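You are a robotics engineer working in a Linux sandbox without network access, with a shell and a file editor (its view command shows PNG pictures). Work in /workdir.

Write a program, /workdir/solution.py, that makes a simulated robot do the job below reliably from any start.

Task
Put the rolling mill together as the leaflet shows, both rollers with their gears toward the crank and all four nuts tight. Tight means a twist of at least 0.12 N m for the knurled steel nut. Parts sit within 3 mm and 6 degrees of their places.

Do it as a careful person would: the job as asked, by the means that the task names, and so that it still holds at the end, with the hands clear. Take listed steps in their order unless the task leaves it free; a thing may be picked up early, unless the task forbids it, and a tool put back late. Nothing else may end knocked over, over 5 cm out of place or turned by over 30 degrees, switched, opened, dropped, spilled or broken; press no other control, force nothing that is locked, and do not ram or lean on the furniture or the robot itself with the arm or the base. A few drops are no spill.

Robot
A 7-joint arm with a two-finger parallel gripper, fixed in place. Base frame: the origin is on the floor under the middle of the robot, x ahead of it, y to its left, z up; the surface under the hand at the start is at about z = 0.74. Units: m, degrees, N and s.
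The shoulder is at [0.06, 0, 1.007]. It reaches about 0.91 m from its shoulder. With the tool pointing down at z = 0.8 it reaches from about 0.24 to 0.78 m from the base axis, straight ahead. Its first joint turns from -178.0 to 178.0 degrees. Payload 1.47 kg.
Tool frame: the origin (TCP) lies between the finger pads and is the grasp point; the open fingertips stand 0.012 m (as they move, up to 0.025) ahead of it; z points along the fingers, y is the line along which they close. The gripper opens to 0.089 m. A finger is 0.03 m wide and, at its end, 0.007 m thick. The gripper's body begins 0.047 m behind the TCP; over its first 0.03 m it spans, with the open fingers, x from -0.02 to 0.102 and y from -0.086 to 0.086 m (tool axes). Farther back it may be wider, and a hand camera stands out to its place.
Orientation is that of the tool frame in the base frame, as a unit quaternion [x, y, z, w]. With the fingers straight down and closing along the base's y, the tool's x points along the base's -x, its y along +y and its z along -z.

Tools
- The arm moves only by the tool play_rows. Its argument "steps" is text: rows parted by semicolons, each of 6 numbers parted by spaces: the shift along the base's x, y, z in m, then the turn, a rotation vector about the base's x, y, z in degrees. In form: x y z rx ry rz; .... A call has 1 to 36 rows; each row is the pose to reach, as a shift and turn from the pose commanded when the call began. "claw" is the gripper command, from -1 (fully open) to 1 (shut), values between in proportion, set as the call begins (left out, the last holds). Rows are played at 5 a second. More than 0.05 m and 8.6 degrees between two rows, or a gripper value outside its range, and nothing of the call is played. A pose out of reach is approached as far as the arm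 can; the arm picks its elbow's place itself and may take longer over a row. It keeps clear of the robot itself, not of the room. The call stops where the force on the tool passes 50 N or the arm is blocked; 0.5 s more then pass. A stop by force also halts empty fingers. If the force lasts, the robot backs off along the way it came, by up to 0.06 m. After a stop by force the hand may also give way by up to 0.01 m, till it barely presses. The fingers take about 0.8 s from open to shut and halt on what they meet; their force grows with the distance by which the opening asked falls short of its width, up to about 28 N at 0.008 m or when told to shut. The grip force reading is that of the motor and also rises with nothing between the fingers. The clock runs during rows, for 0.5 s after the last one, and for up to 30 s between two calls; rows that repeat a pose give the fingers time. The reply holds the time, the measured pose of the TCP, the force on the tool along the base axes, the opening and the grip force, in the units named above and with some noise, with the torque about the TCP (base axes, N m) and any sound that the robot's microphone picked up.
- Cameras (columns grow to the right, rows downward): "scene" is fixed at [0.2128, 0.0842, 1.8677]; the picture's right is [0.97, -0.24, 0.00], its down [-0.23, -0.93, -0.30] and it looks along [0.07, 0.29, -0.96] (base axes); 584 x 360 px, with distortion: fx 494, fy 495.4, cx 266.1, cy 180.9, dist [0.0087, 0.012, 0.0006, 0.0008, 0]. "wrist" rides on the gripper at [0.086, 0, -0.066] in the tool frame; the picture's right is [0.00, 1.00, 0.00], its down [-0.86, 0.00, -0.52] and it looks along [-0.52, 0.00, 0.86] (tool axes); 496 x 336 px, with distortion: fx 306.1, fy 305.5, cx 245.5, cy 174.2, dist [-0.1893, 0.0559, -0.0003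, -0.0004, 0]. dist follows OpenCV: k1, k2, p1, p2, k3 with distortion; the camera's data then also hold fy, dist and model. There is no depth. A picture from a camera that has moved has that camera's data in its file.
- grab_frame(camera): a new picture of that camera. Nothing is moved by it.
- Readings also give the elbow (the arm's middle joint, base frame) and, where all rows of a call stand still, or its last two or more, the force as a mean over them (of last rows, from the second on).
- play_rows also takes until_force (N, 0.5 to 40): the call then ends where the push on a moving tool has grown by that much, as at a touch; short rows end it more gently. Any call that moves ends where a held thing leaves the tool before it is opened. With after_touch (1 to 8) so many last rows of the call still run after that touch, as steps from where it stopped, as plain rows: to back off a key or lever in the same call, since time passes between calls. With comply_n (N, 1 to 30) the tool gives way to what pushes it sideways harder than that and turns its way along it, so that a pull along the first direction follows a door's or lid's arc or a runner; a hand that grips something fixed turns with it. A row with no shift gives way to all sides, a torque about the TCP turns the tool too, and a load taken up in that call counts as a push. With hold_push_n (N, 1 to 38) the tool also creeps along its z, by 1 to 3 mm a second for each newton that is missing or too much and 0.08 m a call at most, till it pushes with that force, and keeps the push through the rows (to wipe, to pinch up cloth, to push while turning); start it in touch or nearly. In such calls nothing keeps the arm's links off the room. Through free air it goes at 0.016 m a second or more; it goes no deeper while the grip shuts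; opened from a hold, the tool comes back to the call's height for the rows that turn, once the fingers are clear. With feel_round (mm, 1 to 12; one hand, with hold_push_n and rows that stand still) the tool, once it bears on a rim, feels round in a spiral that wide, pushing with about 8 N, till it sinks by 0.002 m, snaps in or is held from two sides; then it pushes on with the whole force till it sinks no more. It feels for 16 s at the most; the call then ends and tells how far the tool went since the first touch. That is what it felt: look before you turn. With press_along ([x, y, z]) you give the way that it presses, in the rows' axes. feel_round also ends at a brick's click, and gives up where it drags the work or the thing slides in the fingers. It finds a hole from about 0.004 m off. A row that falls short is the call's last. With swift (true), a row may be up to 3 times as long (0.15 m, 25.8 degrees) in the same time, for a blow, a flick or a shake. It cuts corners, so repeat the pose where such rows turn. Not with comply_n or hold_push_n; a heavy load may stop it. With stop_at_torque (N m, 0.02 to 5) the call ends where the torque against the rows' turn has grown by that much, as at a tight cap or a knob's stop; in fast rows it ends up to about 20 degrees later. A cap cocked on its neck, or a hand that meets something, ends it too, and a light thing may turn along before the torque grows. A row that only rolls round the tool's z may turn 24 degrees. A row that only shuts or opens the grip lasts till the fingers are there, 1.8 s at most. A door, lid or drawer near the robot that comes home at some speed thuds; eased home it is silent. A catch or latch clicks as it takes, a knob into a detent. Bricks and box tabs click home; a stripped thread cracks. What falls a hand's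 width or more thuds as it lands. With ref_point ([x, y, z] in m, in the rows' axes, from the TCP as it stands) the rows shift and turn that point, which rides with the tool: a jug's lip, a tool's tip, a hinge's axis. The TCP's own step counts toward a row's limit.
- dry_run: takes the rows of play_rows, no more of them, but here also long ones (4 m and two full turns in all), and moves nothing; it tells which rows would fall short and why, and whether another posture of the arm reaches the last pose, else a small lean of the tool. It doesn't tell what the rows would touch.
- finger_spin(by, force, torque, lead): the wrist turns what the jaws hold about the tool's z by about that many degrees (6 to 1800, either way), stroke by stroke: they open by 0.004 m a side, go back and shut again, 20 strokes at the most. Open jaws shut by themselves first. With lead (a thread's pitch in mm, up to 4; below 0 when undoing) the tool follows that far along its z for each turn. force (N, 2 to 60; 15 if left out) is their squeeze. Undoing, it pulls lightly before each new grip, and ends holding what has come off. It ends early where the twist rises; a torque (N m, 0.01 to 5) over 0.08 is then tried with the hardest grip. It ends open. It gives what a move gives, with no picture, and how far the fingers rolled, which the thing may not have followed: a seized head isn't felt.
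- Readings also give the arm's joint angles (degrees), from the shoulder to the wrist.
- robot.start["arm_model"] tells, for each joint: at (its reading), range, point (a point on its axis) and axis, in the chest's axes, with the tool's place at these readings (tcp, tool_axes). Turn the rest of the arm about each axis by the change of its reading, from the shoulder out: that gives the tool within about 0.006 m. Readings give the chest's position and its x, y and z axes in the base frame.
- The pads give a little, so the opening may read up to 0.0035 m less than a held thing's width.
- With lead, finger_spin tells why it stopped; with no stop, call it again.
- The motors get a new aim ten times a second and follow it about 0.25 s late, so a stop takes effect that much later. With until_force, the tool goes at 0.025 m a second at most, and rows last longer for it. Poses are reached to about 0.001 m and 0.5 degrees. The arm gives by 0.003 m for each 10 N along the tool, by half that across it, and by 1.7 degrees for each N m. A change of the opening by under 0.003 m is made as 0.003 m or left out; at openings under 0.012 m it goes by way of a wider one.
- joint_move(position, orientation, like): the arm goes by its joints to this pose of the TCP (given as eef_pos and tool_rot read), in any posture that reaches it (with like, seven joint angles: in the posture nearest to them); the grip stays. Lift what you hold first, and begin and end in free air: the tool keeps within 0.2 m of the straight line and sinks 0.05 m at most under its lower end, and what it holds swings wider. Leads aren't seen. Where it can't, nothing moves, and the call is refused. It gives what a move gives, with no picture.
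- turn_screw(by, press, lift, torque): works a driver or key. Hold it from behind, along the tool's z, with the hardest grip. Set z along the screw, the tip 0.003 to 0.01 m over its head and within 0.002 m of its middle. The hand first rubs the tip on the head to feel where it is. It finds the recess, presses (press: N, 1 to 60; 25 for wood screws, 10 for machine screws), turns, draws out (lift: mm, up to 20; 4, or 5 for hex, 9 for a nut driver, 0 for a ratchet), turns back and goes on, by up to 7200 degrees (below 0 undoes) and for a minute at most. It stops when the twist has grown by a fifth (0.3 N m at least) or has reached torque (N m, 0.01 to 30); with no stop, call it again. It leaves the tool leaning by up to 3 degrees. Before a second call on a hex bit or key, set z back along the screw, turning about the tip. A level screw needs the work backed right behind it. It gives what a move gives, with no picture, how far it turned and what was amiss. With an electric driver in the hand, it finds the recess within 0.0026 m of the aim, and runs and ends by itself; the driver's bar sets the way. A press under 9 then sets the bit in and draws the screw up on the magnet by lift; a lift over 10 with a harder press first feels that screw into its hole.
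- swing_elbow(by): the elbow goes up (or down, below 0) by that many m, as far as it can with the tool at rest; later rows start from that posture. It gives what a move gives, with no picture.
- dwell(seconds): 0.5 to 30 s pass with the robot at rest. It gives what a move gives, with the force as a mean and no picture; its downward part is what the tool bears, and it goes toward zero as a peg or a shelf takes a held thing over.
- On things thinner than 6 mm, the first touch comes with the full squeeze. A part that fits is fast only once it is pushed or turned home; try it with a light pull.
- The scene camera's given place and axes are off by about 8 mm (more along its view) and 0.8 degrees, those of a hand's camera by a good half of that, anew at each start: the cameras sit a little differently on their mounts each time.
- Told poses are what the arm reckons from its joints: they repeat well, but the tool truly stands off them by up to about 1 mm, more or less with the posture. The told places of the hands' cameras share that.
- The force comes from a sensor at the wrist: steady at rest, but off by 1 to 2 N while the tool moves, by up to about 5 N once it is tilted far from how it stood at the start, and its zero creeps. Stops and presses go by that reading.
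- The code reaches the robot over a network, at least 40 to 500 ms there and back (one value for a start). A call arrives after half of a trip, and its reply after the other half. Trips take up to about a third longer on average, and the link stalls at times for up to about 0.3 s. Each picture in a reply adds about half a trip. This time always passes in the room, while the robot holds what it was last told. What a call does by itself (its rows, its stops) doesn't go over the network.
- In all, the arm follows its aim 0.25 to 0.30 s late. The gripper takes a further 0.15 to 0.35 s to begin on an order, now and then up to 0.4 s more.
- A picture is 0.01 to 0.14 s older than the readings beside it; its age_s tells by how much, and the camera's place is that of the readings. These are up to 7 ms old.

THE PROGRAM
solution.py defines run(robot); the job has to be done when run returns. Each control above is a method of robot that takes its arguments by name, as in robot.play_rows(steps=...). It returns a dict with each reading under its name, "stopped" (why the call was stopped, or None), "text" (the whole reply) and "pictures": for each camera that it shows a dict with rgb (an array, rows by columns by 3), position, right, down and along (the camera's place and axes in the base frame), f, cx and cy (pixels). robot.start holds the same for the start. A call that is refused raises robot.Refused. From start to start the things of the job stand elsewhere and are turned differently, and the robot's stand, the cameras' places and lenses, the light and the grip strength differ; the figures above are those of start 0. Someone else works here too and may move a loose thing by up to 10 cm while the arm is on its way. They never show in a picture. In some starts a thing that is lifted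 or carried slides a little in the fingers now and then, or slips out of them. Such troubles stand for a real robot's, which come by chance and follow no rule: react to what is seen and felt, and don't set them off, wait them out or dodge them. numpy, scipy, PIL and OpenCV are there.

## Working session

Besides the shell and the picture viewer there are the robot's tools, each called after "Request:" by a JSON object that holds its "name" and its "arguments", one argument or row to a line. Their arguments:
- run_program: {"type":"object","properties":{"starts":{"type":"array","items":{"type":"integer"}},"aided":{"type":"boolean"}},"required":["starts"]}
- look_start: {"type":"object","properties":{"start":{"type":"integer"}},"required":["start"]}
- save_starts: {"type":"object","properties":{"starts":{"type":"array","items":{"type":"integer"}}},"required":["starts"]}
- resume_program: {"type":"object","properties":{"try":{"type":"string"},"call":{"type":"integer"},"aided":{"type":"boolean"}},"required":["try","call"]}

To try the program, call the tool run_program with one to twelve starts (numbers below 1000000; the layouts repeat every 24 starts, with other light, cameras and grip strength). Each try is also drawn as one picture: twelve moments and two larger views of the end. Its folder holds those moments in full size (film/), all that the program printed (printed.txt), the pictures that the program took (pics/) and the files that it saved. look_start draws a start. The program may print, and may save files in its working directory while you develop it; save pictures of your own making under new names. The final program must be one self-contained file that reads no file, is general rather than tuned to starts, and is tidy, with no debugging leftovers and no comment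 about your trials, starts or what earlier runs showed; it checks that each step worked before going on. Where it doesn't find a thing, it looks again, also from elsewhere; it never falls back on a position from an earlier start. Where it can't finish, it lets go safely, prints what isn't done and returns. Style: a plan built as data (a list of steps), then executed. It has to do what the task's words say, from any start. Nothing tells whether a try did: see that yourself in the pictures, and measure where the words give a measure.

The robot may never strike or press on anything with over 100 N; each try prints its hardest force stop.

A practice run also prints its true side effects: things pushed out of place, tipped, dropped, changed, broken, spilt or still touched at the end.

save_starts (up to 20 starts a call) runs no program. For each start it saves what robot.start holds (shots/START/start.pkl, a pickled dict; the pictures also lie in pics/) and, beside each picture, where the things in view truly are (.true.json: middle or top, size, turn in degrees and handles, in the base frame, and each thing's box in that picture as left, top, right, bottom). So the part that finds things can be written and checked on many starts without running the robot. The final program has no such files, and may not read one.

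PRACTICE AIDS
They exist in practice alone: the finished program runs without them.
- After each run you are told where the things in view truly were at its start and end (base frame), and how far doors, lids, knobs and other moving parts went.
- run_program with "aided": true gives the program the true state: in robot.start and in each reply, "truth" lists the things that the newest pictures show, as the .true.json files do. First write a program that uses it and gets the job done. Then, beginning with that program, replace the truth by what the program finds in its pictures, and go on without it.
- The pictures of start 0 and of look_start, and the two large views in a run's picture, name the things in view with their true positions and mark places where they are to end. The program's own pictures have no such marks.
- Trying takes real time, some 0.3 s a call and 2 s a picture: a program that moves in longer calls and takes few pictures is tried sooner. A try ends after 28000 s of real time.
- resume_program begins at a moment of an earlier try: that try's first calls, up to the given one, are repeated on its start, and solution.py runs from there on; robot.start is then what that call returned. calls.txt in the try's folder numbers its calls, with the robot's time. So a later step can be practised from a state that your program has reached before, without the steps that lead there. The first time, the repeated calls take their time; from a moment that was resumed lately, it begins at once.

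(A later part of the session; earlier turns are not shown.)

Request:
{"name": "run_program", "arguments": {
  "starts": [0,1,2,3,4,5,6,7,8,9,10,11],
  "aided": true
}}

```text
start 0: the program ran to its end; ended at 45 s after 37 calls; force stops 0; side effects: none; picture: runs/008_start0/film.png
truly, at the start (base frame, m): tall bronze bearing middle [0.004, 0.476, 0.753], turned 43.0 degrees; low brass bearing middle [0.285, 0.698, 0.748], turned -160.0 degrees; dark bearing cap middle [0.08, 0.607, 0.749], turned -3.0 degrees; tall bronze bearing middle [0.087, 0.487, 0.753], turned 13.0 degrees; low brass bearing middle [0.168, 0.445, 0.748], turned -36.0 degrees; dark bearing cap middle [0.309, 0.562, 0.749], turned -144.0 degrees; steel roller middle [0.626, 0.166, 0.765], turned 43.0 degrees; steel roller middle [0.678, 0.219, 0.765], turned 43.0 degrees; red spring middle [0.413, 0.552, 0.75], turned 142.0 degrees; red spring middle [0.351, 0.584, 0.75], turned -27.0 degrees; red spring middle [0.343, 0.447, 0.75], turned 171.0 degrees; red spring middle [0.353, 0.257, 0.75], turned 60.0 degrees; green top bridge middle [0.193, 0.344, 0.752], turned 133.0 degrees; small brass gear middle [0.7, 0.353, 0.752], turned -141.0 degrees; small brass gear middle [0.544, 0.296, 0.752], turned 156.0 degrees; large gear with handle middle [0.654, 0.019, 0.766], turned -149.0 degrees
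truly, at the end (base frame, m): tall bronze bearing middle [0.004, 0.476, 0.753], turned 43.0 degrees; low brass bearing middle [0.285, 0.698, 0.748], turned -160.0 degrees; dark bearing cap middle [0.08, 0.607, 0.749], turned -3.0 degrees; tall bronze bearing middle [0.087, 0.487, 0.753], turned 13.0 degrees; low brass bearing middle [0.168, 0.445, 0.748], turned -36.0 degrees; dark bearing cap middle [0.309, 0.562, 0.749], turned -144.0 degrees; steel roller middle [0.626, 0.166, 0.765], turned 43.0 degrees; steel roller middle [0.678, 0.219, 0.765], turned 43.0 degrees; red spring middle [0.413, 0.552, 0.75], turned 142.0 degrees; red spring middle [0.351, 0.584, 0.75], turned -27.0 degrees; red spring middle [0.343, 0.447, 0.75], turned 171.0 degrees; red spring middle [0.353, 0.257, 0.75], turned 60.0 degrees; green top bridge middle [0.193, 0.344, 0.752], turned 133.0 degrees; small brass gear middle [0.7, 0.353, 0.752], turned -141.0 degrees; small brass gear middle [0.544, 0.296, 0.752], turned 156.0 degrees; large gear with handle middle [0.654, 0.019, 0.766], turned -149.0 degrees
2] [ 48.2  11.6   0.  106.2  -0.   62.2 -86.8] [0.4103, 0.3917, 0.945] [49.8, 11.6, -1.8, 106.2, 0.6, 62.2, -87.2] 5.1 None
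jm [0.45   0.3519 0.9691] [  29.6   15.9    0.    99.5   30.8   75.9 -116. ] [0.45, 0.3519, 0.9689] [32.4, 16.0, -3.1, 99.3, 31.4, 76.3, -116.4] 7.0 None
jm [0.4349 0.4263 0.9666] [ 48.7  18.9   0.   92.6   0.   68.4 -26.3] [0.4351, 0.4264, 0.967] [51.8, 19.1, -3.6, 92.4, 1.1, 68.7, -27.2] 10.0 None
jm [0.4691 0.3921 0.9666] [43.8 18.7  0.  92.9 -0.  68.4 28.8] [0.4689, 0.3925, 0.9665] [42.9, 18.7, 1.1, 92.9, -0.4, 68.4, 29.1] 12.4 None
jm [0.3947 0.4072 0.9691] [ 62.9  17.3   0.   97.4 -30.1  77.7 117.7] [0.3943, 0.407, 0.969] [63.5, 17.2, -0.7, 97.4, -29.8, 77.7, 117.4] 15.4 None
jm [0.4347 0.3672 0.9452] [ 44.4  11.5   0.  106.4   0.   62.1  89.4] [0.4353, 0.3671, 0.945] [46.0, 11.5, -1.8, 106.4, 0.3, 62.1, 89.2] 17.3 None
jm [0.4224 0.3311 0.9666] [ 42.4   4.1   0.  112.1  -0.   63.7 132.4] [0.4226, 0.3308, 0.9665] [46.9, 4.1, -4.8, 112.2, 0.7, 63.7, 131.9] 19.4 None
jm [0.4443 0.1186 0.9691] [ 12.  -29.2   0.  153.6  31.2  32.8 -56.1] [0.4441, 0.1188, 0.9693] [12.4, -29.3, -0.4, 153.7, 30.6, 32.7, -55.4] 24.4 None
jm [ 0.5928 -0.0298  0.9691] [-11.    1.7   0.  121.8  37.5  44.5 -80.5] [0.5928, -0.0308, 0.9689] [-6.8, 1.8, -4.3, 121.6, 37.3, 44.9, -80.4] 26.4 None
jm [0.7625 0.1399 0.9691] [  7.   32.5   0.   81.5  27.1  44.  -54.1] [0.7621, 0.1402, 0.9684] [6.6, 32.7, 0.5, 81.1, 26.5, 44.4, -53.6] 28.5 None
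jm [0.614  0.2884 0.9691] [ 26.   12.5   0.  112.5  21.6  27.1 -35.9] [0.6152, 0.2879, 0.9691] [23.1, 12.7, 2.8, 112.2, 20.9, 27.2, -35.5] 31.2 None
jm [0.4655 0.4368 0.9691] [ 47.2   6.7   0.  121.3  -3.2  21.    4.9] [0.4658, 0.4371, 0.9694] [43.2, 6.9, 4.1, 121.1, -4.2, 21.3, 5.5] 33.3 None
jm [0.317  0.5853 0.9691] [ 68.4  15.5   0.  107.9 -24.2  29.9  41.6] [0.3178, 0.5851, 0.9685] [67.6, 15.6, 0.8, 107.8, -24.7, 30.0, 41.9] 35.3 None
jm [0.1685 0.7338 0.9691] [ 86.4  39.3   0.   70.4 -26.7  49.3  55.2] [0.1692, 0.7339, 0.9687] [85.9, 39.3, 0.6, 70.4, -27.2, 49.4, 55.4] 37.4 None
jm [-0.0012  0.5641  0.9691] [104.1   8.5   0.  113.2 -36.8  47.6  81.9] [-0.001, 0.564, 0.9695] [100.2, 8.3, 4.0, 113.3, -37.4, 47.5, 82.1] 39.5 None
jm [0.1473 0.4156 0.9691] [ 84.2 -23.    0.  148.1 -34.6  35.   64.4] [0.1471, 0.4158, 0.9693] [81.5, -23.0, 2.6, 148.2, -32.7, 34.4, 62.9] 42.2 None
jm [0.3272 0.2986 0.9724] [ 48.6 -27.2   0.  148.8  -2.   38.5   5. ] [0.3276, 0.2985, 0.9726] [47.6, -27.3, 1.0, 148.8, -1.1, 38.4, 4.5] 44.7 None

start 1: the program ran to its end; ended at 39 s after 37 calls; force stops 0; side effects: none; picture: runs/008_start1/film.png
truly, at the start (base frame, m): tall bronze bearing middle [0.126, 0.39, 0.753], turned 24.0 degrees; low brass bearing middle [0.304, 0.303, 0.748], turned -53.0 degrees; dark bearing cap middle [0.088, 0.501, 0.749], turned 2.0 degrees; tall bronze bearing middle [0.419, 0.479, 0.753], turned 37.0 degrees; low brass bearing middle [0.505, 0.495, 0.748], turned -140.0 degrees; dark bearing cap middle [0.189, 0.441, 0.749], turned -177.0 degrees; steel roller middle [0.696, 0.096, 0.765], turned 43.0 degrees; steel roller middle [0.749, 0.148, 0.765], turned 43.0 degrees; red spring middle [0.384, 0.353, 0.75],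 turned 39.0 degrees; red spring middle [0.302, 0.377, 0.75], turned 140.0 degrees; red spring middle [0.437, 0.389, 0.75], turned 102.0 degrees; red spring middle [0.221, 0.31, 0.75], turned -44.0 degrees; green top bridge middle [0.385, 0.162, 0.752], turned -132.0 degrees; small brass gear middle [0.627, 0.339, 0.752], turned -64.0 degrees; small brass gear middle [0.511, 0.195, 0.752], turned 172.0 degrees; large gear with handle middle [0.52, 0.047, 0.766], turned -180.0 degrees
truly, at the end (base frame, m): tall bronze bearing middle [0.126, 0.39, 0.753], turned 24.0 degrees; low brass bearing middle [0.304, 0.303, 0.748], turned -53.0 degrees; dark bearing cap middle [0.088, 0.501, 0.749], turned 2.0 degrees; tall bronze bearing middle [0.419, 0.479, 0.753], turned 37.0 degrees; low brass bearing middle [0.505, 0.495, 0.748], turned -140.0 degrees; dark bearing cap middle [0.189, 0.441, 0.749], turned -177.0 degrees; steel roller middle [0.696, 0.096, 0.765], turned 43.0 degrees; steel roller middle [0.749, 0.148, 0.765], turned 43.0 degrees; red spring middle [0.384, 0.353, 0.75], turned 39.0 degrees; red spring middle [0.302, 0.377, 0.75], turned 140.0 degrees; red spring middle [0.437, 0.389, 0.75], turned 102.0 degrees; red spring middle [0.221, 0.31, 0.75], turned -44.0 degrees; green top bridge middle [0.385, 0.162, 0.752], turned -132.0 degrees; small brass gear middle [0.627, 0.339, 0.752], turned -64.0 degrees; small brass gear middle [0.511, 0.195, 0.752], turned 172.0 degrees; large gear with handle middle [0.52, 0.047, 0.766], turned -180.0 degrees
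7.5  12.3   0.  105.3   0.   62.4 -97.5] [0.4799, 0.3211, 0.9449] [36.7, 12.2, 0.6, 105.5, 0.0, 62.2, -97.6] 4.3 None
jm [0.52   0.2819 0.9691] [  19.6   23.     0.    88.8   27.9   83.6 -122.3] [0.5201, 0.2815, 0.9688] [19.2, 22.9, 0.6, 88.9, 27.5, 83.3, -122.4] 5.9 None
jm [0.5049 0.3563 0.9666] [ 38.7  19.4   0.   92.    0.   68.6 -36.3] [0.5049, 0.3564, 0.9668] [40.9, 19.3, -2.6, 92.0, 1.1, 68.6, -36.9] 8.6 None
jm [0.5391 0.3221 0.9666] [33.9 20.9  0.  89.8 -0.  69.3 18.9] [0.5389, 0.3226, 0.9666] [35.8, 20.9, -2.3, 89.7, 0.9, 69.4, 18.4] 10.7 None
jm [0.4647 0.3372 0.9691] [ 52.1  12.9   0.  104.1 -32.8  70.6 110.4] [0.4645, 0.3378, 0.9692] [56.5, 12.9, -4.7, 104.3, -32.1, 70.0, 110.1] 13.5 None
jm [0.5047 0.2972 0.9452] [ 33.8  13.4   0.  103.9   0.   62.8  78.8] [0.5044, 0.2972, 0.9457] [35.2, 13.4, -1.5, 103.7, 0.1, 63.0, 78.8] 15.2 None
jm [0.4924 0.2611 0.9666] [ 31.1   6.8   0.  108.9  -0.   64.4 121.1] [0.4923, 0.2605, 0.9666] [36.5, 6.7, -5.6, 109.1, 0.6, 64.2, 120.9] 17.1 None
jm [0.5143 0.0486 0.9691] [ -0.8 -15.    0.  140.3  36.9  37.9 -72.1] [0.5142, 0.0483, 0.9689] [0.7, -15.0, -1.4, 140.5, 36.3, 37.6, -71.8] 21.9 None
jm [ 0.6628 -0.0998  0.9691] [-17.4  17.4   0.  101.2  35.5  51.8 -82.5] [0.6625, -0.1002, 0.9692] [-17.2, 17.3, -0.3, 101.1, 35.5, 51.9, -82.6] 23.7 None
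jm [0.8325 0.0699 0.9691] [ -0.2  51.1   0.   50.3  25.5  58.3 -54.9] [0.8326, 0.0703, 0.9696] [-0.9, 51.4, 1.3, 49.7, 24.2, 58.6, -54.4] 25.7 None
jm [0.684  0.2184 0.9691] [ 16.4  20.    0.  101.   26.2  34.  -47.2] [0.6838, 0.2191, 0.9686] [13.4, 20.1, 3.5, 101.1, 24.5, 33.5, -46.3] 27.9 None
jm [0.5355 0.3668 0.9691] [ 37.3   7.6   0.  119.9  10.7  22.  -16.5] [0.5346, 0.3669, 0.9686] [32.5, 7.6, 4.9, 120.0, 8.7, 22.0, -14.9] 29.5 None
jm [0.387  0.5153 0.9691] [ 58.5   9.6   0.  116.8 -17.   24.2  27.2] [0.387, 0.5157, 0.9697] [57.7, 9.7, 0.8, 116.7, -16.7, 24.4, 26.8] 31.4 None
jm [0.2385 0.6638 0.9691] [ 78.6  25.7   0.   92.2 -27.1  38.7  51.4] [0.2391, 0.6642, 0.9692] [76.0, 25.9, 3.1, 91.8, -29.0, 39.4, 52.4] 33.0 None
jm [0.0688 0.4941 0.9691] [ 96.5  -6.6   0.  131.4 -37.7  41.2  77.3] [0.0695, 0.4936, 0.969] [94.0, -6.7, 2.3, 131.5, -37.1, 41.0, 76.6] 34.8 None
jm [0.2173 0.3456 0.9691] [ 69.3 -36.2   0.  159.4 -24.7  30.5  42.8] [0.2169, 0.3448, 0.9682] [70.4, -36.3, -1.1, 159.4, -25.7, 30.8, 43.3] 36.5 None
jm [0.3658 0.1971 0.9691] [ 30.6 -41.9   0.  163.7  15.4  28.8 -25.9] [0.3655, 0.1968, 0.969] [30.7, -41.9, -0.1, 163.7, 15.1, 28.9, -25.7] 38.9 None

start 2: the program ran to its end; ended at 49 s after 37 calls; force stops 0; side effects: none; picture: runs/008_start2/film.png
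truly, at the start (base frame, m): tall bronze bearing middle [0.438, 0.517, 0.753], turned -163.0 degrees; low brass bearing middle [0.207, 0.512, 0.748], turned -39.0 degrees; dark bearing cap middle [0.243, 0.374, 0.749], turned -4.0 degrees; tall bronze bearing middle [0.508, 0.445, 0.753], turned -97.0 degrees; low brass bearing middle [0.394, 0.424, 0.748], turned 23.0 degrees; dark bearing cap middle [0.354, 0.629, 0.749], turned -22.0 degrees; steel roller middle [0.696, 0.096, 0.765], turned 43.0 degrees; steel roller middle [0.749, 0.148, 0.765], turned 43.0 degrees; red spring middle [0.269, 0.504, 0.75], turned -168.0 degrees; red spring middle [0.354, 0.359, 0.75], turned 71.0 degrees; red spring middle [0.34, 0.47, 0.75], turned -158.0 degrees; red spring middle [0.618, 0.339, 0.75], turned 76.0 degrees; green top bridge middle [0.364, 0.176, 0.752], turned -32.0 degrees; small brass gear middle [0.873, 0.281, 0.752], turned 131.0 degrees; small brass gear middle [0.591, 0.266, 0.752], turned -14.0 degrees; large gear with handle middle [0.513, 0.105, 0.766], turned -161.0 degrees
truly, at the end (base frame, m): tall bronze bearing middle [0.438, 0.517, 0.753], turned -163.0 degrees; low brass bearing middle [0.207, 0.512, 0.748], turned -39.0 degrees; dark bearing cap middle [0.243, 0.374, 0.749], turned -4.0 degrees; tall bronze bearing middle [0.508, 0.445, 0.753], turned -97.0 degrees; low brass bearing middle [0.394, 0.424, 0.748], turned 23.0 degrees; dark bearing cap middle [0.354, 0.629, 0.749], turned -22.0 degrees; steel roller middle [0.696, 0.096, 0.765], turned 43.0 degrees; steel roller middle [0.749, 0.148, 0.765], turned 43.0 degrees; red spring middle [0.269, 0.504, 0.75], turned -168.0 degrees; red spring middle [0.354, 0.359, 0.75],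 turned 71.0 degrees; red spring middle [0.34, 0.47, 0.75], turned -158.0 degrees; red spring middle [0.618, 0.339, 0.75], turned 76.0 degrees; green top bridge middle [0.364, 0.176, 0.752], turned -32.0 degrees; small brass gear middle [0.873, 0.281, 0.752], turned 131.0 degrees; small brass gear middle [0.591, 0.266, 0.752], turned -14.0 degrees; large gear with handle middle [0.513, 0.105, 0.766], turned -161.0 degrees
 37.5  12.3   0.  105.3   0.   62.4 -97.5] [0.4806, 0.3223, 0.9452] [36.4, 12.7, 1.1, 104.8, -0.3, 62.9, -97.5] 5.0 None
jm [0.52   0.2819 0.9691] [  19.6   23.     0.    88.8   27.9   83.6 -122.3] [0.5197, 0.2818, 0.969] [18.9, 22.7, 1.0, 89.1, 27.4, 83.2, -122.0] 7.0 None
jm [0.5049 0.3563 0.9666] [ 38.7  19.4   0.   92.    0.   68.6 -36.3] [0.5047, 0.356, 0.9665] [40.6, 19.5, -2.2, 91.7, 0.7, 69.0, -36.8] 10.1 None
jm [0.5391 0.3221 0.9666] [33.9 20.9  0.  89.8 -0.  69.3 18.9] [0.5391, 0.322, 0.9659] [34.8, 21.0, -1.1, 89.8, 0.5, 69.4, 18.6] 12.7 None
jm [0.4647 0.3372 0.9691] [ 52.1  12.9   0.  104.1 -32.8  70.6 110.4] [0.4649, 0.3373, 0.9693] [55.4, 13.0, -3.6, 104.1, -32.1, 70.3, 110.1] 15.9 None
jm [0.5047 0.2972 0.9452] [ 33.8  13.4   0.  103.9   0.   62.8  78.8] [0.5043, 0.2979, 0.9451] [34.4, 13.4, -0.7, 103.9, 0.3, 62.7, 78.4] 18.0 None
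jm [0.4924 0.2611 0.9666] [ 31.1   6.8   0.  108.9  -0.   64.4 121.1] [0.4918, 0.2613, 0.9665] [35.8, 7.0, -4.8, 108.6, 0.6, 64.8, 120.8] 20.3 None
jm [0.5143 0.0486 0.9691] [ -0.8 -15.    0.  140.3  36.9  37.9 -72.1] [0.5144, 0.049, 0.9692] [-0.9, -15.0, 0.0, 140.4, 37.5, 38.0, -72.6] 25.6 None
jm [ 0.6628 -0.0998  0.9691] [-17.4  17.4   0.  101.2  35.5  51.8 -82.5] [0.6625, -0.1008, 0.9685] [-17.6, 17.6, 0.0, 100.9, 35.7, 52.2, -82.7] 27.8 None
jm [0.8325 0.0699 0.9691] [ -0.2  51.1   0.   50.3  25.5  58.3 -54.9] [0.8323, 0.0701, 0.9691] [-0.9, 51.3, 1.4, 50.0, 23.8, 58.4, -54.1] 30.2 None
jm [0.684  0.2184 0.9691] [ 16.4  20.    0.  101.   26.2  34.  -47.2] [0.6838, 0.2185, 0.969] [13.2, 19.9, 3.7, 101.4, 24.1, 33.1, -45.9] 32.7 None
jm [0.5355 0.3668 0.9691] [ 37.3   7.6   0.  119.9  10.7  22.  -16.5] [0.5354, 0.3669, 0.9688] [32.0, 7.7, 5.4, 120.1, 9.1, 21.8, -15.3] 35.5 None
jm [0.387  0.5153 0.9691] [ 58.5   9.6   0.  116.8 -17.   24.2  27.2] [0.3878, 0.5152, 0.9689] [58.0, 9.7, 0.4, 116.7, -16.8, 24.3, 27.0] 37.9 None
jm [0.2385 0.6638 0.9691] [ 78.6  25.7   0.   92.2 -27.1  38.7  51.4] [0.2388, 0.6638, 0.969] [76.1, 25.8, 2.9, 91.9, -28.8, 39.3, 52.3] 40.0 None
jm [0.0688 0.4941 0.9691] [ 96.5  -6.6   0.  131.4 -37.7  41.2  77.3] [0.0695, 0.4936, 0.9687] [93.6, -6.6, 2.7, 131.5, -37.1, 40.9, 76.7] 43.0 None
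jm [0.2173 0.3456 0.9691] [ 69.3 -36.2   0.  159.4 -24.7  30.5  42.8] [0.2176, 0.3456, 0.9695] [70.6, -36.1, -1.3, 159.0, -25.6, 31.2, 43.3] 45.9 None
jm [0.3658 0.1971 0.9691] [ 30.6 -41.9   0.  163.7  15.4  28.8 -25.9] [0.3657, 0.1979, 0.9689] [30.8, -41.7, -0.1, 163.6, 15.2, 28.9, -25.8] 48.7 None

start 3: the program ran to its end; ended at 47 s after 37 calls; force stops 0; side effects: none; picture: runs/008_start3/film.png
truly, at the start (base frame, m): tall bronze bearing middle [0.536, 0.261, 0.753], turned -119.0 degrees; low brass bearing middle [0.509, 0.149, 0.748], turned 79.0 degrees; dark bearing cap middle [0.603, 0.145, 0.749], turned -147.0 degrees; tall bronze bearing middle [0.433, 0.286, 0.753], turned -143.0 degrees; low brass bearing middle [0.365, 0.21, 0.748], turned -175.0 degrees; dark bearing cap middle [0.407, 0.116, 0.749], turned -96.0 degrees; steel roller middle [0.51, -0.375, 0.765], turned -2.0 degrees; steel roller middle [0.584, -0.375, 0.765], turned -2.0 degrees; red spring middle [0.653, 0.057, 0.75], turned 1.0 degrees; red spring middle [0.428, 0.168, 0.75], turned 14.0 degrees; red spring middle [0.545, 0.012, 0.75], turned -118.0 degrees; red spring middle [0.539, 0.094, 0.75], turned 38.0 degrees; green top bridge middle [0.404, -0.003, 0.752], turned -64.0 degrees; small brass gear middle [0.417, -0.355, 0.752], turned -143.0 degrees; small brass gear middle [0.464, -0.22, 0.752], turned 23.0 degrees; large gear with handle middle [0.342, -0.187, 0.766], turned -126.0 degrees
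truly, at the end (base frame, m): tall bronze bearing middle [0.536, 0.261, 0.753], turned -119.0 degrees; low brass bearing middle [0.509, 0.149, 0.748], turned 79.0 degrees; dark bearing cap middle [0.603, 0.145, 0.749], turned -147.0 degrees; tall bronze bearing middle [0.433, 0.286, 0.753], turned -143.0 degrees; low brass bearing middle [0.365, 0.21, 0.748], turned -175.0 degrees; dark bearing cap middle [0.407, 0.116, 0.749], turned -96.0 degrees; steel roller middle [0.51, -0.375, 0.765], turned -2.0 degrees; steel roller middle [0.584, -0.375, 0.765], turned -2.0 degrees; red spring middle [0.653, 0.057, 0.75], turned 1.0 degrees; red spring middle [0.428, 0.168, 0.75], turned 14.0 degrees; red spring middle [0.545, 0.012, 0.75], turned -118.0 degrees; red spring middle [0.539, 0.094, 0.75], turned 38.0 degrees; green top bridge middle [0.404, -0.003, 0.752], turned -64.0 degrees; small brass gear middle [0.417, -0.355, 0.752], turned -143.0 degrees; small brass gear middle [0.464, -0.22, 0.752], turned 23.0 degrees; large gear with handle middle [0.342, -0.187, 0.766], turned -126.0 degrees
.9458] [-4.4, -0.1, -3.4, 120.7, 0.0, 59.5, -98.0] 9.5 None
jm [ 0.517  -0.1191  0.9691] [ -27.7   10.6    0.   105.6   27.5   80.6 -126.3] [0.517, -0.1187, 0.9693] [-26.5, 10.5, -1.3, 105.6, 27.7, 80.7, -126.4] 11.3 None
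jm [ 0.5589 -0.0558  0.9666] [ -6.4   6.2   0.  109.6  -0.   64.2 -36.4] [0.559, -0.0554, 0.9664] [-8.0, 6.3, 1.7, 109.4, -0.2, 64.4, -36.3] 14.1 None
jm [ 0.5589 -0.1042  0.9666] [-11.8   7.7   0.  107.8   0.   64.6  18.2] [0.5589, -0.1045, 0.9661] [-8.2, 7.9, -4.0, 107.5, 0.9, 64.8, 17.5] 16.1 None
jm [ 0.517  -0.0409  0.9691] [  8.9   0.7   0.  119.1 -33.   69.1 113.4] [0.5175, -0.0406, 0.9693] [7.0, 0.9, 1.9, 118.9, -32.9, 69.2, 113.6] 19.0 None
jm [ 0.517  -0.0974  0.9452] [-12.    0.9   0.  119.7   0.   59.5  78. ] [0.5171, -0.0977, 0.9454] [-3.9, 1.0, -8.1, 119.5, -0.2, 59.6, 78.2] 20.7 None
jm [ 0.4828 -0.1142  0.9666] [-15.1  -5.8   0.  123.5  -0.   62.3 119.9] [0.4825, -0.114, 0.9666] [-15.8, -6.0, 0.6, 123.7, 0.2, 62.2, 119.8] 22.6 None
jm [ 0.348  -0.28    0.9691] [-54.3 -25.    0.  148.   37.   44.  -78.5] [0.348, -0.2798, 0.9693] [-55.8, -25.1, 1.4, 148.1, 38.0, 44.1, -79.1] 27.5 None
jm [ 0.348  -0.49    0.9691] [-68.9  11.2   0.  108.8  36.5  53.9 -89.3] [0.3479, -0.4897, 0.9689] [-65.2, 11.3, -4.0, 108.7, 37.5, 54.5, -90.1] 30.1 None
jm [ 0.588  -0.49    0.9691] [-48.6  36.    0.   74.8  29.6  51.4 -63.7] [0.5895, -0.4885, 0.9695] [-48.4, 36.1, 0.0, 74.7, 29.4, 51.5, -63.3] 31.7 None
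jm [ 0.588  -0.28    0.9691] [-31.1   8.9   0.  115.7  30.3  31.8 -53.8] [0.5882, -0.2811, 0.9693] [-34.4, 9.1, 3.3, 115.6, 29.5, 31.7, -53.2] 34.3 None
jm [ 0.588  -0.07    0.9691] [ -7.8  -4.5   0.  134.3  11.9  19.8 -18. ] [0.5872, -0.0707, 0.9692] [-6.3, -4.6, -1.6, 134.5, 11.4, 19.6, -17.3] 36.0 None
jm [0.588  0.14   0.9691] [ 15.8  -1.6   0.  130.2 -21.3  22.7  33.4] [0.5884, 0.1391, 0.9693] [1.0, -1.7, 14.7, 130.2, -19.8, 22.7, 32.1] 38.1 None
jm [0.588  0.35   0.9691] [ 37.7  16.3   0.  105.2 -31.3  37.3  59.4] [0.5871, 0.3498, 0.969] [37.6, 16.1, 0.2, 105.5, -31.6, 37.3, 59.7] 40.0 None
jm [0.348  0.35   0.9691] [ 60.5 -12.5   0.  136.5 -38.2  46.4  85.1] [0.3477, 0.3499, 0.9689] [57.2, -12.5, 3.2, 136.5, -37.5, 46.1, 84.8] 42.4 None
jm [0.3925 0.14   0.9724] [ 27.  -35.1   0.  153.4 -12.8  44.5  34.8] [0.3926, 0.1395, 0.9726] [26.6, -35.2, 0.2, 153.5, -12.4, 44.4, 34.3] 44.4 None
jm [ 0.3925 -0.07    0.9724] [-14.3 -41.7   0.  157.8   6.9  44.7 -18.4] [0.3921, -0.0705, 0.972] [-13.7, -41.7, -0.8, 157.8, 6.4, 44.7, -18.2] 46.5 None

start 4: the program ran to its end; ended at 48 s after 37 calls; force stops 0; side effects: none; picture: runs/008_start4/film.png
truly, at the start (base frame, m): tall bronze bearing middle [0.612, 0.177, 0.753], turned -178.0 degrees; low brass bearing middle [0.449, 0.212, 0.748], turned -32.0 degrees; dark bearing cap middle [0.308, 0.252, 0.749], turned -87.0 degrees; tall bronze bearing middle [0.489, 0.04, 0.753], turned -63.0 degrees; low brass bearing middle [0.607, 0.101, 0.748], turned 87.0 degrees; dark bearing cap middle [0.613, -0.065, 0.749], turned 36.0 degrees; steel roller middle [0.51, -0.425, 0.765], turned -2.0 degrees; steel roller middle [0.584, -0.425, 0.765], turned -2.0 degrees; red spring middle [0.419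, 0.107, 0.75], turned 177.0 degrees; red spring middle [0.306, 0.054, 0.75], turned -22.0 degrees; red spring middle [0.531, -0.032, 0.75], turned 82.0 degrees; red spring middle [0.427, -0.079, 0.75], turned -116.0 degrees; green top bridge middle [0.355, -0.074, 0.752], turned -91.0 degrees; small brass gear middle [0.376, -0.458, 0.752], turned -161.0 degrees; small brass gear middle [0.353, -0.223, 0.752], turned 41.0 degrees; large gear with handle middle [0.521, -0.255, 0.766], turned 78.0 degrees
truly, at the end (base frame, m): tall bronze bearing middle [0.612, 0.177, 0.753], turned -178.0 degrees; low brass bearing middle [0.449, 0.212, 0.748], turned -32.0 degrees; dark bearing cap middle [0.308, 0.252, 0.749], turned -87.0 degrees; tall bronze bearing middle [0.489, 0.04, 0.753], turned -63.0 degrees; low brass bearing middle [0.607, 0.101, 0.748], turned 87.0 degrees; dark bearing cap middle [0.613, -0.065, 0.749], turned 36.0 degrees; steel roller middle [0.51, -0.425, 0.765], turned -2.0 degrees; steel roller middle [0.584, -0.425, 0.765], turned -2.0 degrees; red spring middle [0.419, 0.107, 0.75], turned 177.0 degrees; red spring middle [0.306, 0.054, 0.75], turned -22.0 degrees; red spring middle [0.531, -0.032, 0.75], turned 82.0 degrees; red spring middle [0.427, -0.079, 0.75], turned -116.0 degrees; green top bridge middle [0.355, -0.074, 0.752], turned -91.0 degrees; small brass gear middle [0.376, -0.458, 0.752], turned -161.0 degrees; small brass gear middle [0.353, -0.223, 0.752], turned 41.0 degrees; large gear with handle middle [0.521, -0.255, 0.766], turned 78.0 degrees
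.4, 1.7, -2.5, 118.6, 0.1, 59.8, -103.8] 9.8 None
jm [ 0.517  -0.1691  0.9691] [ -32.6   15.5    0.    98.8   25.8   84.3 -129.5] [0.5169, -0.169, 0.9685] [-32.2, 15.5, -0.4, 98.8, 25.9, 84.4, -129.7] 11.5 None
jm [ 0.5589 -0.1058  0.9666] [-12.    7.7   0.  107.7  -0.   64.6 -42. ] [0.5589, -0.1057, 0.9665] [-11.6, 7.7, -0.4, 107.8, 0.1, 64.5, -42.1] 14.4 None
jm [ 0.5589 -0.1542  0.9666] [-17.2  10.    0.  104.7   0.   65.2  12.8] [0.5591, -0.1546, 0.9665] [-16.4, 10.0, -0.9, 104.7, 0.2, 65.2, 12.7] 16.7 None
jm [ 0.517  -0.0909  0.9691] [  2.3  -0.3   0.  120.8 -34.5  65.3 108.7] [0.5168, -0.0908, 0.9693] [-1.0, -0.6, 3.2, 121.2, -34.6, 64.8, 108.6] 19.7 None
jm [ 0.517  -0.1474  0.9452] [-17.9   3.2   0.  116.8   0.   59.9  72.1] [0.5167, -0.1473, 0.9452] [-11.8, 3.2, -6.1, 116.9, 0.1, 59.9, 71.9] 21.6 None
jm [ 0.4828 -0.1642  0.9666] [-21.2  -2.9   0.  120.3  -0.   62.6 113.8] [0.4829, -0.1644, 0.9668] [-13.1, -2.9, -8.0, 120.3, -0.3, 62.5, 114.0] 23.6 None
jm [ 0.348  -0.33    0.9691] [-58.9 -16.    0.  139.9  38.1  45.6 -83.6] [0.3481, -0.3299, 0.9688] [-55.1, -16.1, -3.6, 140.1, 37.0, 45.0, -82.6] 28.6 None
jm [ 0.348  -0.54    0.9691] [-71.   20.1   0.   96.6  35.2  57.7 -88.8] [0.3483, -0.5402, 0.9696] [-69.6, 20.2, -1.7, 96.3, 35.8, 58.2, -88.9] 30.7 None
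jm [ 0.588  -0.54    0.9691] [-51.8  46.8   0.   56.9  28.2  59.1 -62.8] [0.5881, -0.5402, 0.9689] [-52.3, 47.3, 0.7, 56.2, 27.5, 59.7, -62.5] 32.6 None
jm [ 0.588  -0.33    0.9691] [-35.9  14.    0.  108.4  31.2  35.7 -58. ] [0.5885, -0.3299, 0.9688] [-39.2, 14.2, 3.5, 108.5, 30.4, 35.4, -57.8] 34.9 None
jm [ 0.588  -0.12    0.9691] [-13.5  -2.6   0.  131.6  19.   21.7 -29.3] [0.5876, -0.1192, 0.9693] [-23.5, -2.8, 10.0, 131.7, 20.0, 21.9, -30.0] 36.7 None
jm [0.588  0.09   0.9691] [ 10.1  -3.8   0.  133.4 -14.9  20.5  22.7] [0.5878, 0.0901, 0.9688] [7.2, -3.9, 2.9, 133.4, -14.7, 20.5, 22.5] 38.9 None
jm [0.588  0.3    0.9691] [ 33.1  10.9   0.  112.9 -30.8  33.3  55.6] [0.5878, 0.3006, 0.9684] [31.6, 11.0, 1.7, 112.7, -31.0, 33.7, 55.9] 40.9 None
jm [0.348  0.3    0.9691] [ 56.2 -21.3   0.  144.9 -37.6  44.6  80.8] [0.3477, 0.3002, 0.9691] [53.6, -21.4, 2.5, 145.0, -36.7, 44.0, 80.1] 42.8 None
jm [0.3925 0.09   0.9724] [ 18.2 -40.2   0.  156.8  -8.7  44.6  23.4] [0.3926, 0.0895, 0.972] [17.5, -40.2, 0.5, 156.9, -8.2, 44.5, 23.0] 45.1 None
jm [ 0.3925 -0.12    0.9724] [-23.6 -37.3   0.  154.9  11.3  44.5 -30.4] [0.3926, -0.1205, 0.9724] [-23.7, -37.3, 0.0, 154.9, 11.4, 44.4, -30.5] 47.3 None

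start 5: the program ran to its end; ended at 46 s after 37 calls; force stops 0; side effects: none; picture: runs/008_start5/film.png
truly, at the start (base frame, m): tall bronze bearing middle [0.207, 0.47, 0.753], turned 173.0 degrees; low brass bearing middle [0.462, 0.477, 0.748], turned 16.0 degrees; dark bearing cap middle [0.143, 0.53, 0.749], turned 143.0 degrees; tall bronze bearing middle [0.28, 0.533, 0.753], turned -144.0 degrees; low brass bearing middle [0.379, 0.577, 0.748], turned 48.0 degrees; dark bearing cap middle [0.343, 0.424, 0.749], turned 89.0 degrees; steel roller middle [0.661, 0.131, 0.765], turned 43.0 degrees; steel roller middle [0.713, 0.183, 0.765], turned 43.0 degrees; red spring middle [0.366, 0.508, 0.75], turned 159.0 degrees; red spring middle [0.298, 0.662, 0.75], turned 48.0 degrees; red spring middle [0.266, 0.438, 0.75], turned -62.0 degrees; red spring middle [0.075, 0.496, 0.75], turned 177.0 degrees; green top bridge middle [0.279, 0.318, 0.752], turned -98.0 degrees; small brass gear middle [0.715, 0.0, 0.752], turned -58.0 degrees; small brass gear middle [0.527, 0.258, 0.752], turned 141.0 degrees; large gear with handle middle [0.457, 0.208, 0.766], turned 105.0 degrees
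truly, at the end (base frame, m): tall bronze bearing middle [0.207, 0.47, 0.753], turned 173.0 degrees; low brass bearing middle [0.462, 0.477, 0.748], turned 16.0 degrees; dark bearing cap middle [0.143, 0.53, 0.749], turned 143.0 degrees; tall bronze bearing middle [0.28, 0.533, 0.753], turned -144.0 degrees; low brass bearing middle [0.379, 0.577, 0.748], turned 48.0 degrees; dark bearing cap middle [0.343, 0.424, 0.749], turned 89.0 degrees; steel roller middle [0.661, 0.131, 0.765], turned 43.0 degrees; steel roller middle [0.713, 0.183, 0.765], turned 43.0 degrees; red spring middle [0.366, 0.508, 0.75], turned 159.0 degrees; red spring middle [0.298, 0.662, 0.75], turned 48.0 degrees; red spring middle [0.266, 0.438, 0.75], turned -62.0 degrees; red spring middle [0.075, 0.496, 0.75], turned 177.0 degrees; green top bridge middle [0.279, 0.318, 0.752], turned -98.0 degrees; small brass gear middle [0.715, 0.0, 0.752], turned -58.0 degrees; small brass gear middle [0.527, 0.258, 0.752], turned 141.0 degrees; large gear with handle middle [0.457, 0.208, 0.766], turned 105.0 degrees
9452] [ 42.8  11.5   0.  106.3   0.   62.1 -92.2] [0.4451, 0.3571, 0.9451] [42.6, 11.7, 0.3, 106.0, -0.1, 62.4, -92.3] 4.8 None
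jm [0.485  0.3169 0.9691] [  24.5   18.9    0.    94.8   29.4   79.6 -119.4] [0.4853, 0.3163, 0.9686] [25.0, 19.0, -0.7, 94.8, 29.7, 79.8, -119.4] 6.6 None
jm [0.4699 0.3913 0.9666] [ 43.7  18.7   0.   92.9   0.   68.4 -31.3] [0.4702, 0.3913, 0.9664] [42.9, 18.8, 0.9, 92.9, -0.4, 68.3, -31.1] 9.6 None
jm [0.5041 0.3571 0.9666] [38.8 19.4  0.  92.  -0.  68.6 23.8] [0.5039, 0.3572, 0.9664] [39.8, 19.4, -1.1, 91.9, 0.4, 68.8, 23.5] 12.0 None
jm [0.4297 0.3722 0.9691] [ 57.6  14.6   0.  101.4 -31.5  74.1 114.2] [0.4297, 0.3718, 0.9693] [59.5, 14.6, -2.1, 101.4, -30.9, 73.9, 114.0] 15.0 None
jm [0.4697 0.3322 0.9452] [ 39.   12.    0.  105.7   0.   62.3  84. ] [0.4696, 0.3323, 0.9455] [42.5, 11.9, -3.6, 105.8, 0.7, 62.2, 83.7] 17.1 None
jm [0.4574 0.2961 0.9666] [ 36.7   5.    0.  111.1  -0.   63.9 126.7] [0.4573, 0.2956, 0.9665] [38.3, 4.7, -1.8, 111.5, 0.3, 63.5, 126.7] 19.3 None
jm [0.4793 0.0836 0.9691] [  5.1 -22.2   0.  147.4  34.9  35.3 -65.3] [0.479, 0.0838, 0.9688] [6.2, -22.3, -1.0, 147.5, 34.1, 35.0, -64.7] 24.3 None
jm [ 0.6278 -0.0648  0.9691] [-14.5   9.3   0.  112.1  36.7  47.9 -82. ] [0.6273, -0.0639, 0.969] [-9.8, 9.3, -4.8, 112.1, 37.3, 48.3, -82.3] 27.2 None
jm [0.7975 0.1049 0.9691] [  3.3  40.2   0.   68.9  26.6  50.  -55.3] [0.7968, 0.1062, 0.9687] [4.0, 40.3, -1.1, 68.5, 27.1, 50.7, -55.4] 29.4 None
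jm [0.649  0.2534 0.9691] [ 21.1  15.9   0.  107.3  24.4  30.3 -42.2] [0.6495, 0.2534, 0.969] [20.2, 16.0, 1.0, 107.2, 23.7, 30.2, -41.8] 32.2 None
jm [0.5005 0.4018 0.9691] [ 42.3   6.8   0.  121.3   3.9  21.   -6. ] [0.5005, 0.4019, 0.97] [39.8, 6.7, 2.5, 121.2, 3.0, 21.1, -5.2] 34.2 None
jm [0.352  0.5503 0.9691] [ 63.5  12.2   0.  112.9 -21.3  26.8  35.1] [0.352, 0.5503, 0.969] [63.7, 12.2, -0.2, 112.9, -21.2, 26.8, 35.3] 36.5 None
jm [0.2035 0.6988 0.9691] [ 82.6  31.8   0.   82.6 -27.2  43.5  53.9] [0.2037, 0.6993, 0.9703] [81.1, 32.0, 2.1, 82.1, -28.8, 44.3, 54.8] 38.4 None
jm [0.0338 0.5291 0.9691] [100.6   0.9   0.  122.8 -37.6  44.2  80.3] [0.0342, 0.5286, 0.9695] [93.0, 0.7, 7.5, 122.9, -37.5, 44.1, 80.0] 41.3 None
jm [0.1823 0.3806 0.9691] [ 77.2 -29.9   0.  154.2 -30.7  32.6  54.9] [0.1829, 0.3798, 0.9691] [75.2, -30.2, 1.7, 154.7, -28.8, 31.7, 53.1] 43.4 None
jm [0.3622 0.2636 0.9724] [ 40.5 -27.2   0.  148.7   2.5  38.5  -6.1] [0.3623, 0.2629, 0.972] [39.8, -27.3, 0.5, 148.9, 3.1, 38.3, -6.8] 45.8 None

start 6: the program ran to its end; ended at 44 s after 37 calls; force stops 0; side effects: none; picture: runs/008_start6/film.png
truly, at the start (base frame, m): tall bronze bearing middle [0.323, 0.399, 0.753], turned 12.0 degrees; low brass bearing middle [0.482, 0.137, 0.748], turned 117.0 degrees; dark bearing cap middle [0.585, 0.364, 0.749], turned 174.0 degrees; tall bronze bearing middle [0.768, 0.401, 0.753], turned 108.0 degrees; low brass bearing middle [0.665, 0.245, 0.748], turned -104.0 degrees; dark bearing cap middle [0.512, 0.313, 0.749], turned -12.0 degrees; steel roller middle [0.56, -0.275, 0.765], turned -2.0 degrees; steel roller middle [0.634, -0.275, 0.765], turned -2.0 degrees; red spring middle [0.461, 0.193, 0.75], turned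 139.0 degrees; red spring middle [0.569, 0.223, 0.75], turned 145.0 degrees; red spring middle [0.481, -0.031, 0.75], turned 142.0 degrees; red spring middle [0.359, 0.202, 0.75], turned -178.0 degrees; green top bridge middle [0.414, 0.329, 0.752], turned -106.0 degrees; small brass gear middle [0.824, -0.171, 0.752], turned 64.0 degrees; small brass gear middle [0.545, -0.101, 0.752], turned 134.0 degrees; large gear with handle middle [0.65, 0.15, 0.766], turned 171.0 degrees
truly, at the end (base frame, m): tall bronze bearing middle [0.323, 0.399, 0.753], turned 12.0 degrees; low brass bearing middle [0.482, 0.137, 0.748], turned 117.0 degrees; dark bearing cap middle [0.585, 0.364, 0.749], turned 174.0 degrees; tall bronze bearing middle [0.768, 0.401, 0.753], turned 108.0 degrees; low brass bearing middle [0.665, 0.245, 0.748], turned -104.0 degrees; dark bearing cap middle [0.512, 0.313, 0.749], turned -12.0 degrees; steel roller middle [0.56, -0.275, 0.765], turned -2.0 degrees; steel roller middle [0.634, -0.275, 0.765], turned -2.0 degrees; red spring middle [0.461, 0.193, 0.75], turned 139.0 degrees; red spring middle [0.569, 0.223, 0.75], turned 145.0 degrees; red spring middle [0.481, -0.031, 0.75], turned 142.0 degrees; red spring middle [0.359, 0.202, 0.75], turned -178.0 degrees; green top bridge middle [0.414, 0.329, 0.752], turned -106.0 degrees; small brass gear middle [0.824, -0.171, 0.752], turned 64.0 degrees; small brass gear middle [0.545, -0.101, 0.752], turned 134.0 degrees; large gear with handle middle [0.65, 0.15, 0.766], turned 171.0 degrees
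 110.4  -0.   61.2 -85.8] [0.5665, 0.0375, 0.9454] [5.8, 8.3, -1.7, 110.6, 0.5, 61.1, -86.3] 6.2 None
jm [ 0.567  -0.0191  0.9691] [ -15.    12.2    0.   104.4   31.1   74.6 -116.4] [0.5665, -0.018, 0.9696] [-14.1, 12.1, -0.8, 104.4, 31.1, 74.7, -116.5] 7.8 None
jm [0.6089 0.0442 0.9666] [  4.6  15.5   0.   97.4  -0.   67.1 -25.4] [0.6088, 0.0442, 0.9665] [7.4, 15.6, -3.3, 97.2, 1.1, 67.3, -26.2] 10.5 None
jm [ 0.6089 -0.0042  0.9666] [-0.4 15.2  0.  97.8  0.  67.  29.6] [0.6091, -0.0042, 0.9666] [0.6, 15.2, -1.2, 97.8, 0.4, 67.0, 29.5] 12.6 None
jm [0.567  0.0591 0.9691] [ 19.3  14.6   0.  100.9 -29.9  77.6 119.3] [0.5669, 0.0598, 0.969] [19.8, 14.6, -0.5, 100.9, -29.7, 77.5, 119.1] 15.3 None
jm [0.567  0.0026 0.9452] [  0.3   8.2   0.  110.7  -0.   61.1  90.3] [0.5663, 0.0028, 0.945] [4.0, 8.0, -3.8, 111.0, 0.6, 60.9, 90.0] 17.0 None
jm [ 0.5328 -0.0142  0.9666] [ -1.7   0.8   0.  116.1   0.   63.1 133.3] [0.5323, -0.0146, 0.9669] [4.5, 0.7, -6.4, 116.2, 0.3, 63.1, 133.0] 18.9 None
jm [ 0.398  -0.18    0.9691] [-33.9 -33.9   0.  156.7  30.5  34.5 -55.8] [0.3978, -0.1802, 0.9692] [-34.8, -33.8, 0.9, 156.6, 31.1, 34.8, -56.3] 23.5 None
jm [ 0.398  -0.39    0.9691] [-57.3  -1.3   0.  125.   37.8  45.  -82. ] [0.3982, -0.3883, 0.9687] [-52.8, -1.4, -4.3, 125.3, 37.6, 44.8, -81.6] 25.9 None
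jm [ 0.638  -0.39    0.9691] [-38.3  28.5   0.   87.5  28.3  42.3 -55.8] [0.6371, -0.3903, 0.969] [-38.8, 28.5, 0.6, 87.6, 28.0, 42.4, -55.6] 28.5 None
jm [ 0.638  -0.18    0.9691] [-18.7   9.1   0.  117.   22.2  26.  -36.3] [0.6371, -0.1803, 0.9694] [-21.3, 9.0, 2.6, 117.0, 21.0, 26.1, -35.6] 30.2 None
jm [0.638  0.03   0.9691] [  3.1   3.7   0.  125.1  -4.6  20.3   6.9] [0.6374, 0.0294, 0.9694] [-2.9, 3.6, 5.9, 125.1, -5.5, 20.6, 7.5] 32.1 None
jm [0.638  0.24   0.9691] [ 24.8  13.2   0.  110.8 -25.7  29.9  44.3] [0.6377, 0.2401, 0.9694] [23.9, 13.1, 1.0, 110.9, -25.8, 29.9, 44.2] 33.9 None
jm [0.638  0.45   0.9691] [ 42.9  37.4   0.   73.3 -27.6  49.   57.5] [0.638, 0.449, 0.9694] [42.8, 37.3, 0.1, 73.4, -27.7, 49.2, 57.6] 36.5 None
jm [0.398  0.45   0.9691] [ 61.4   8.2   0.  113.3 -36.9  48.8  83.9] [0.3986, 0.4493, 0.9692] [58.4, 8.3, 3.1, 113.1, -37.2, 49.2, 84.0] 39.1 None
jm [0.398  0.24   0.9691] [ 42.4 -24.7   0.  149.1 -35.2  37.1  67.4] [0.3979, 0.2404, 0.9691] [40.8, -24.7, 1.6, 149.1, -34.2, 36.7, 66.8] 41.6 None
jm [0.4425 0.03   0.9724] [  5.2 -31.1   0.  151.5  -2.8  39.7   7. ] [0.4428, 0.0303, 0.9725] [5.1, -31.1, 0.2, 151.5, -2.9, 39.6, 7.1] 43.7 None

start 7: the program ran to its end; ended at 47 s after 36 calls; force stops 0; side effects: none; picture: runs/008_start7/film.png
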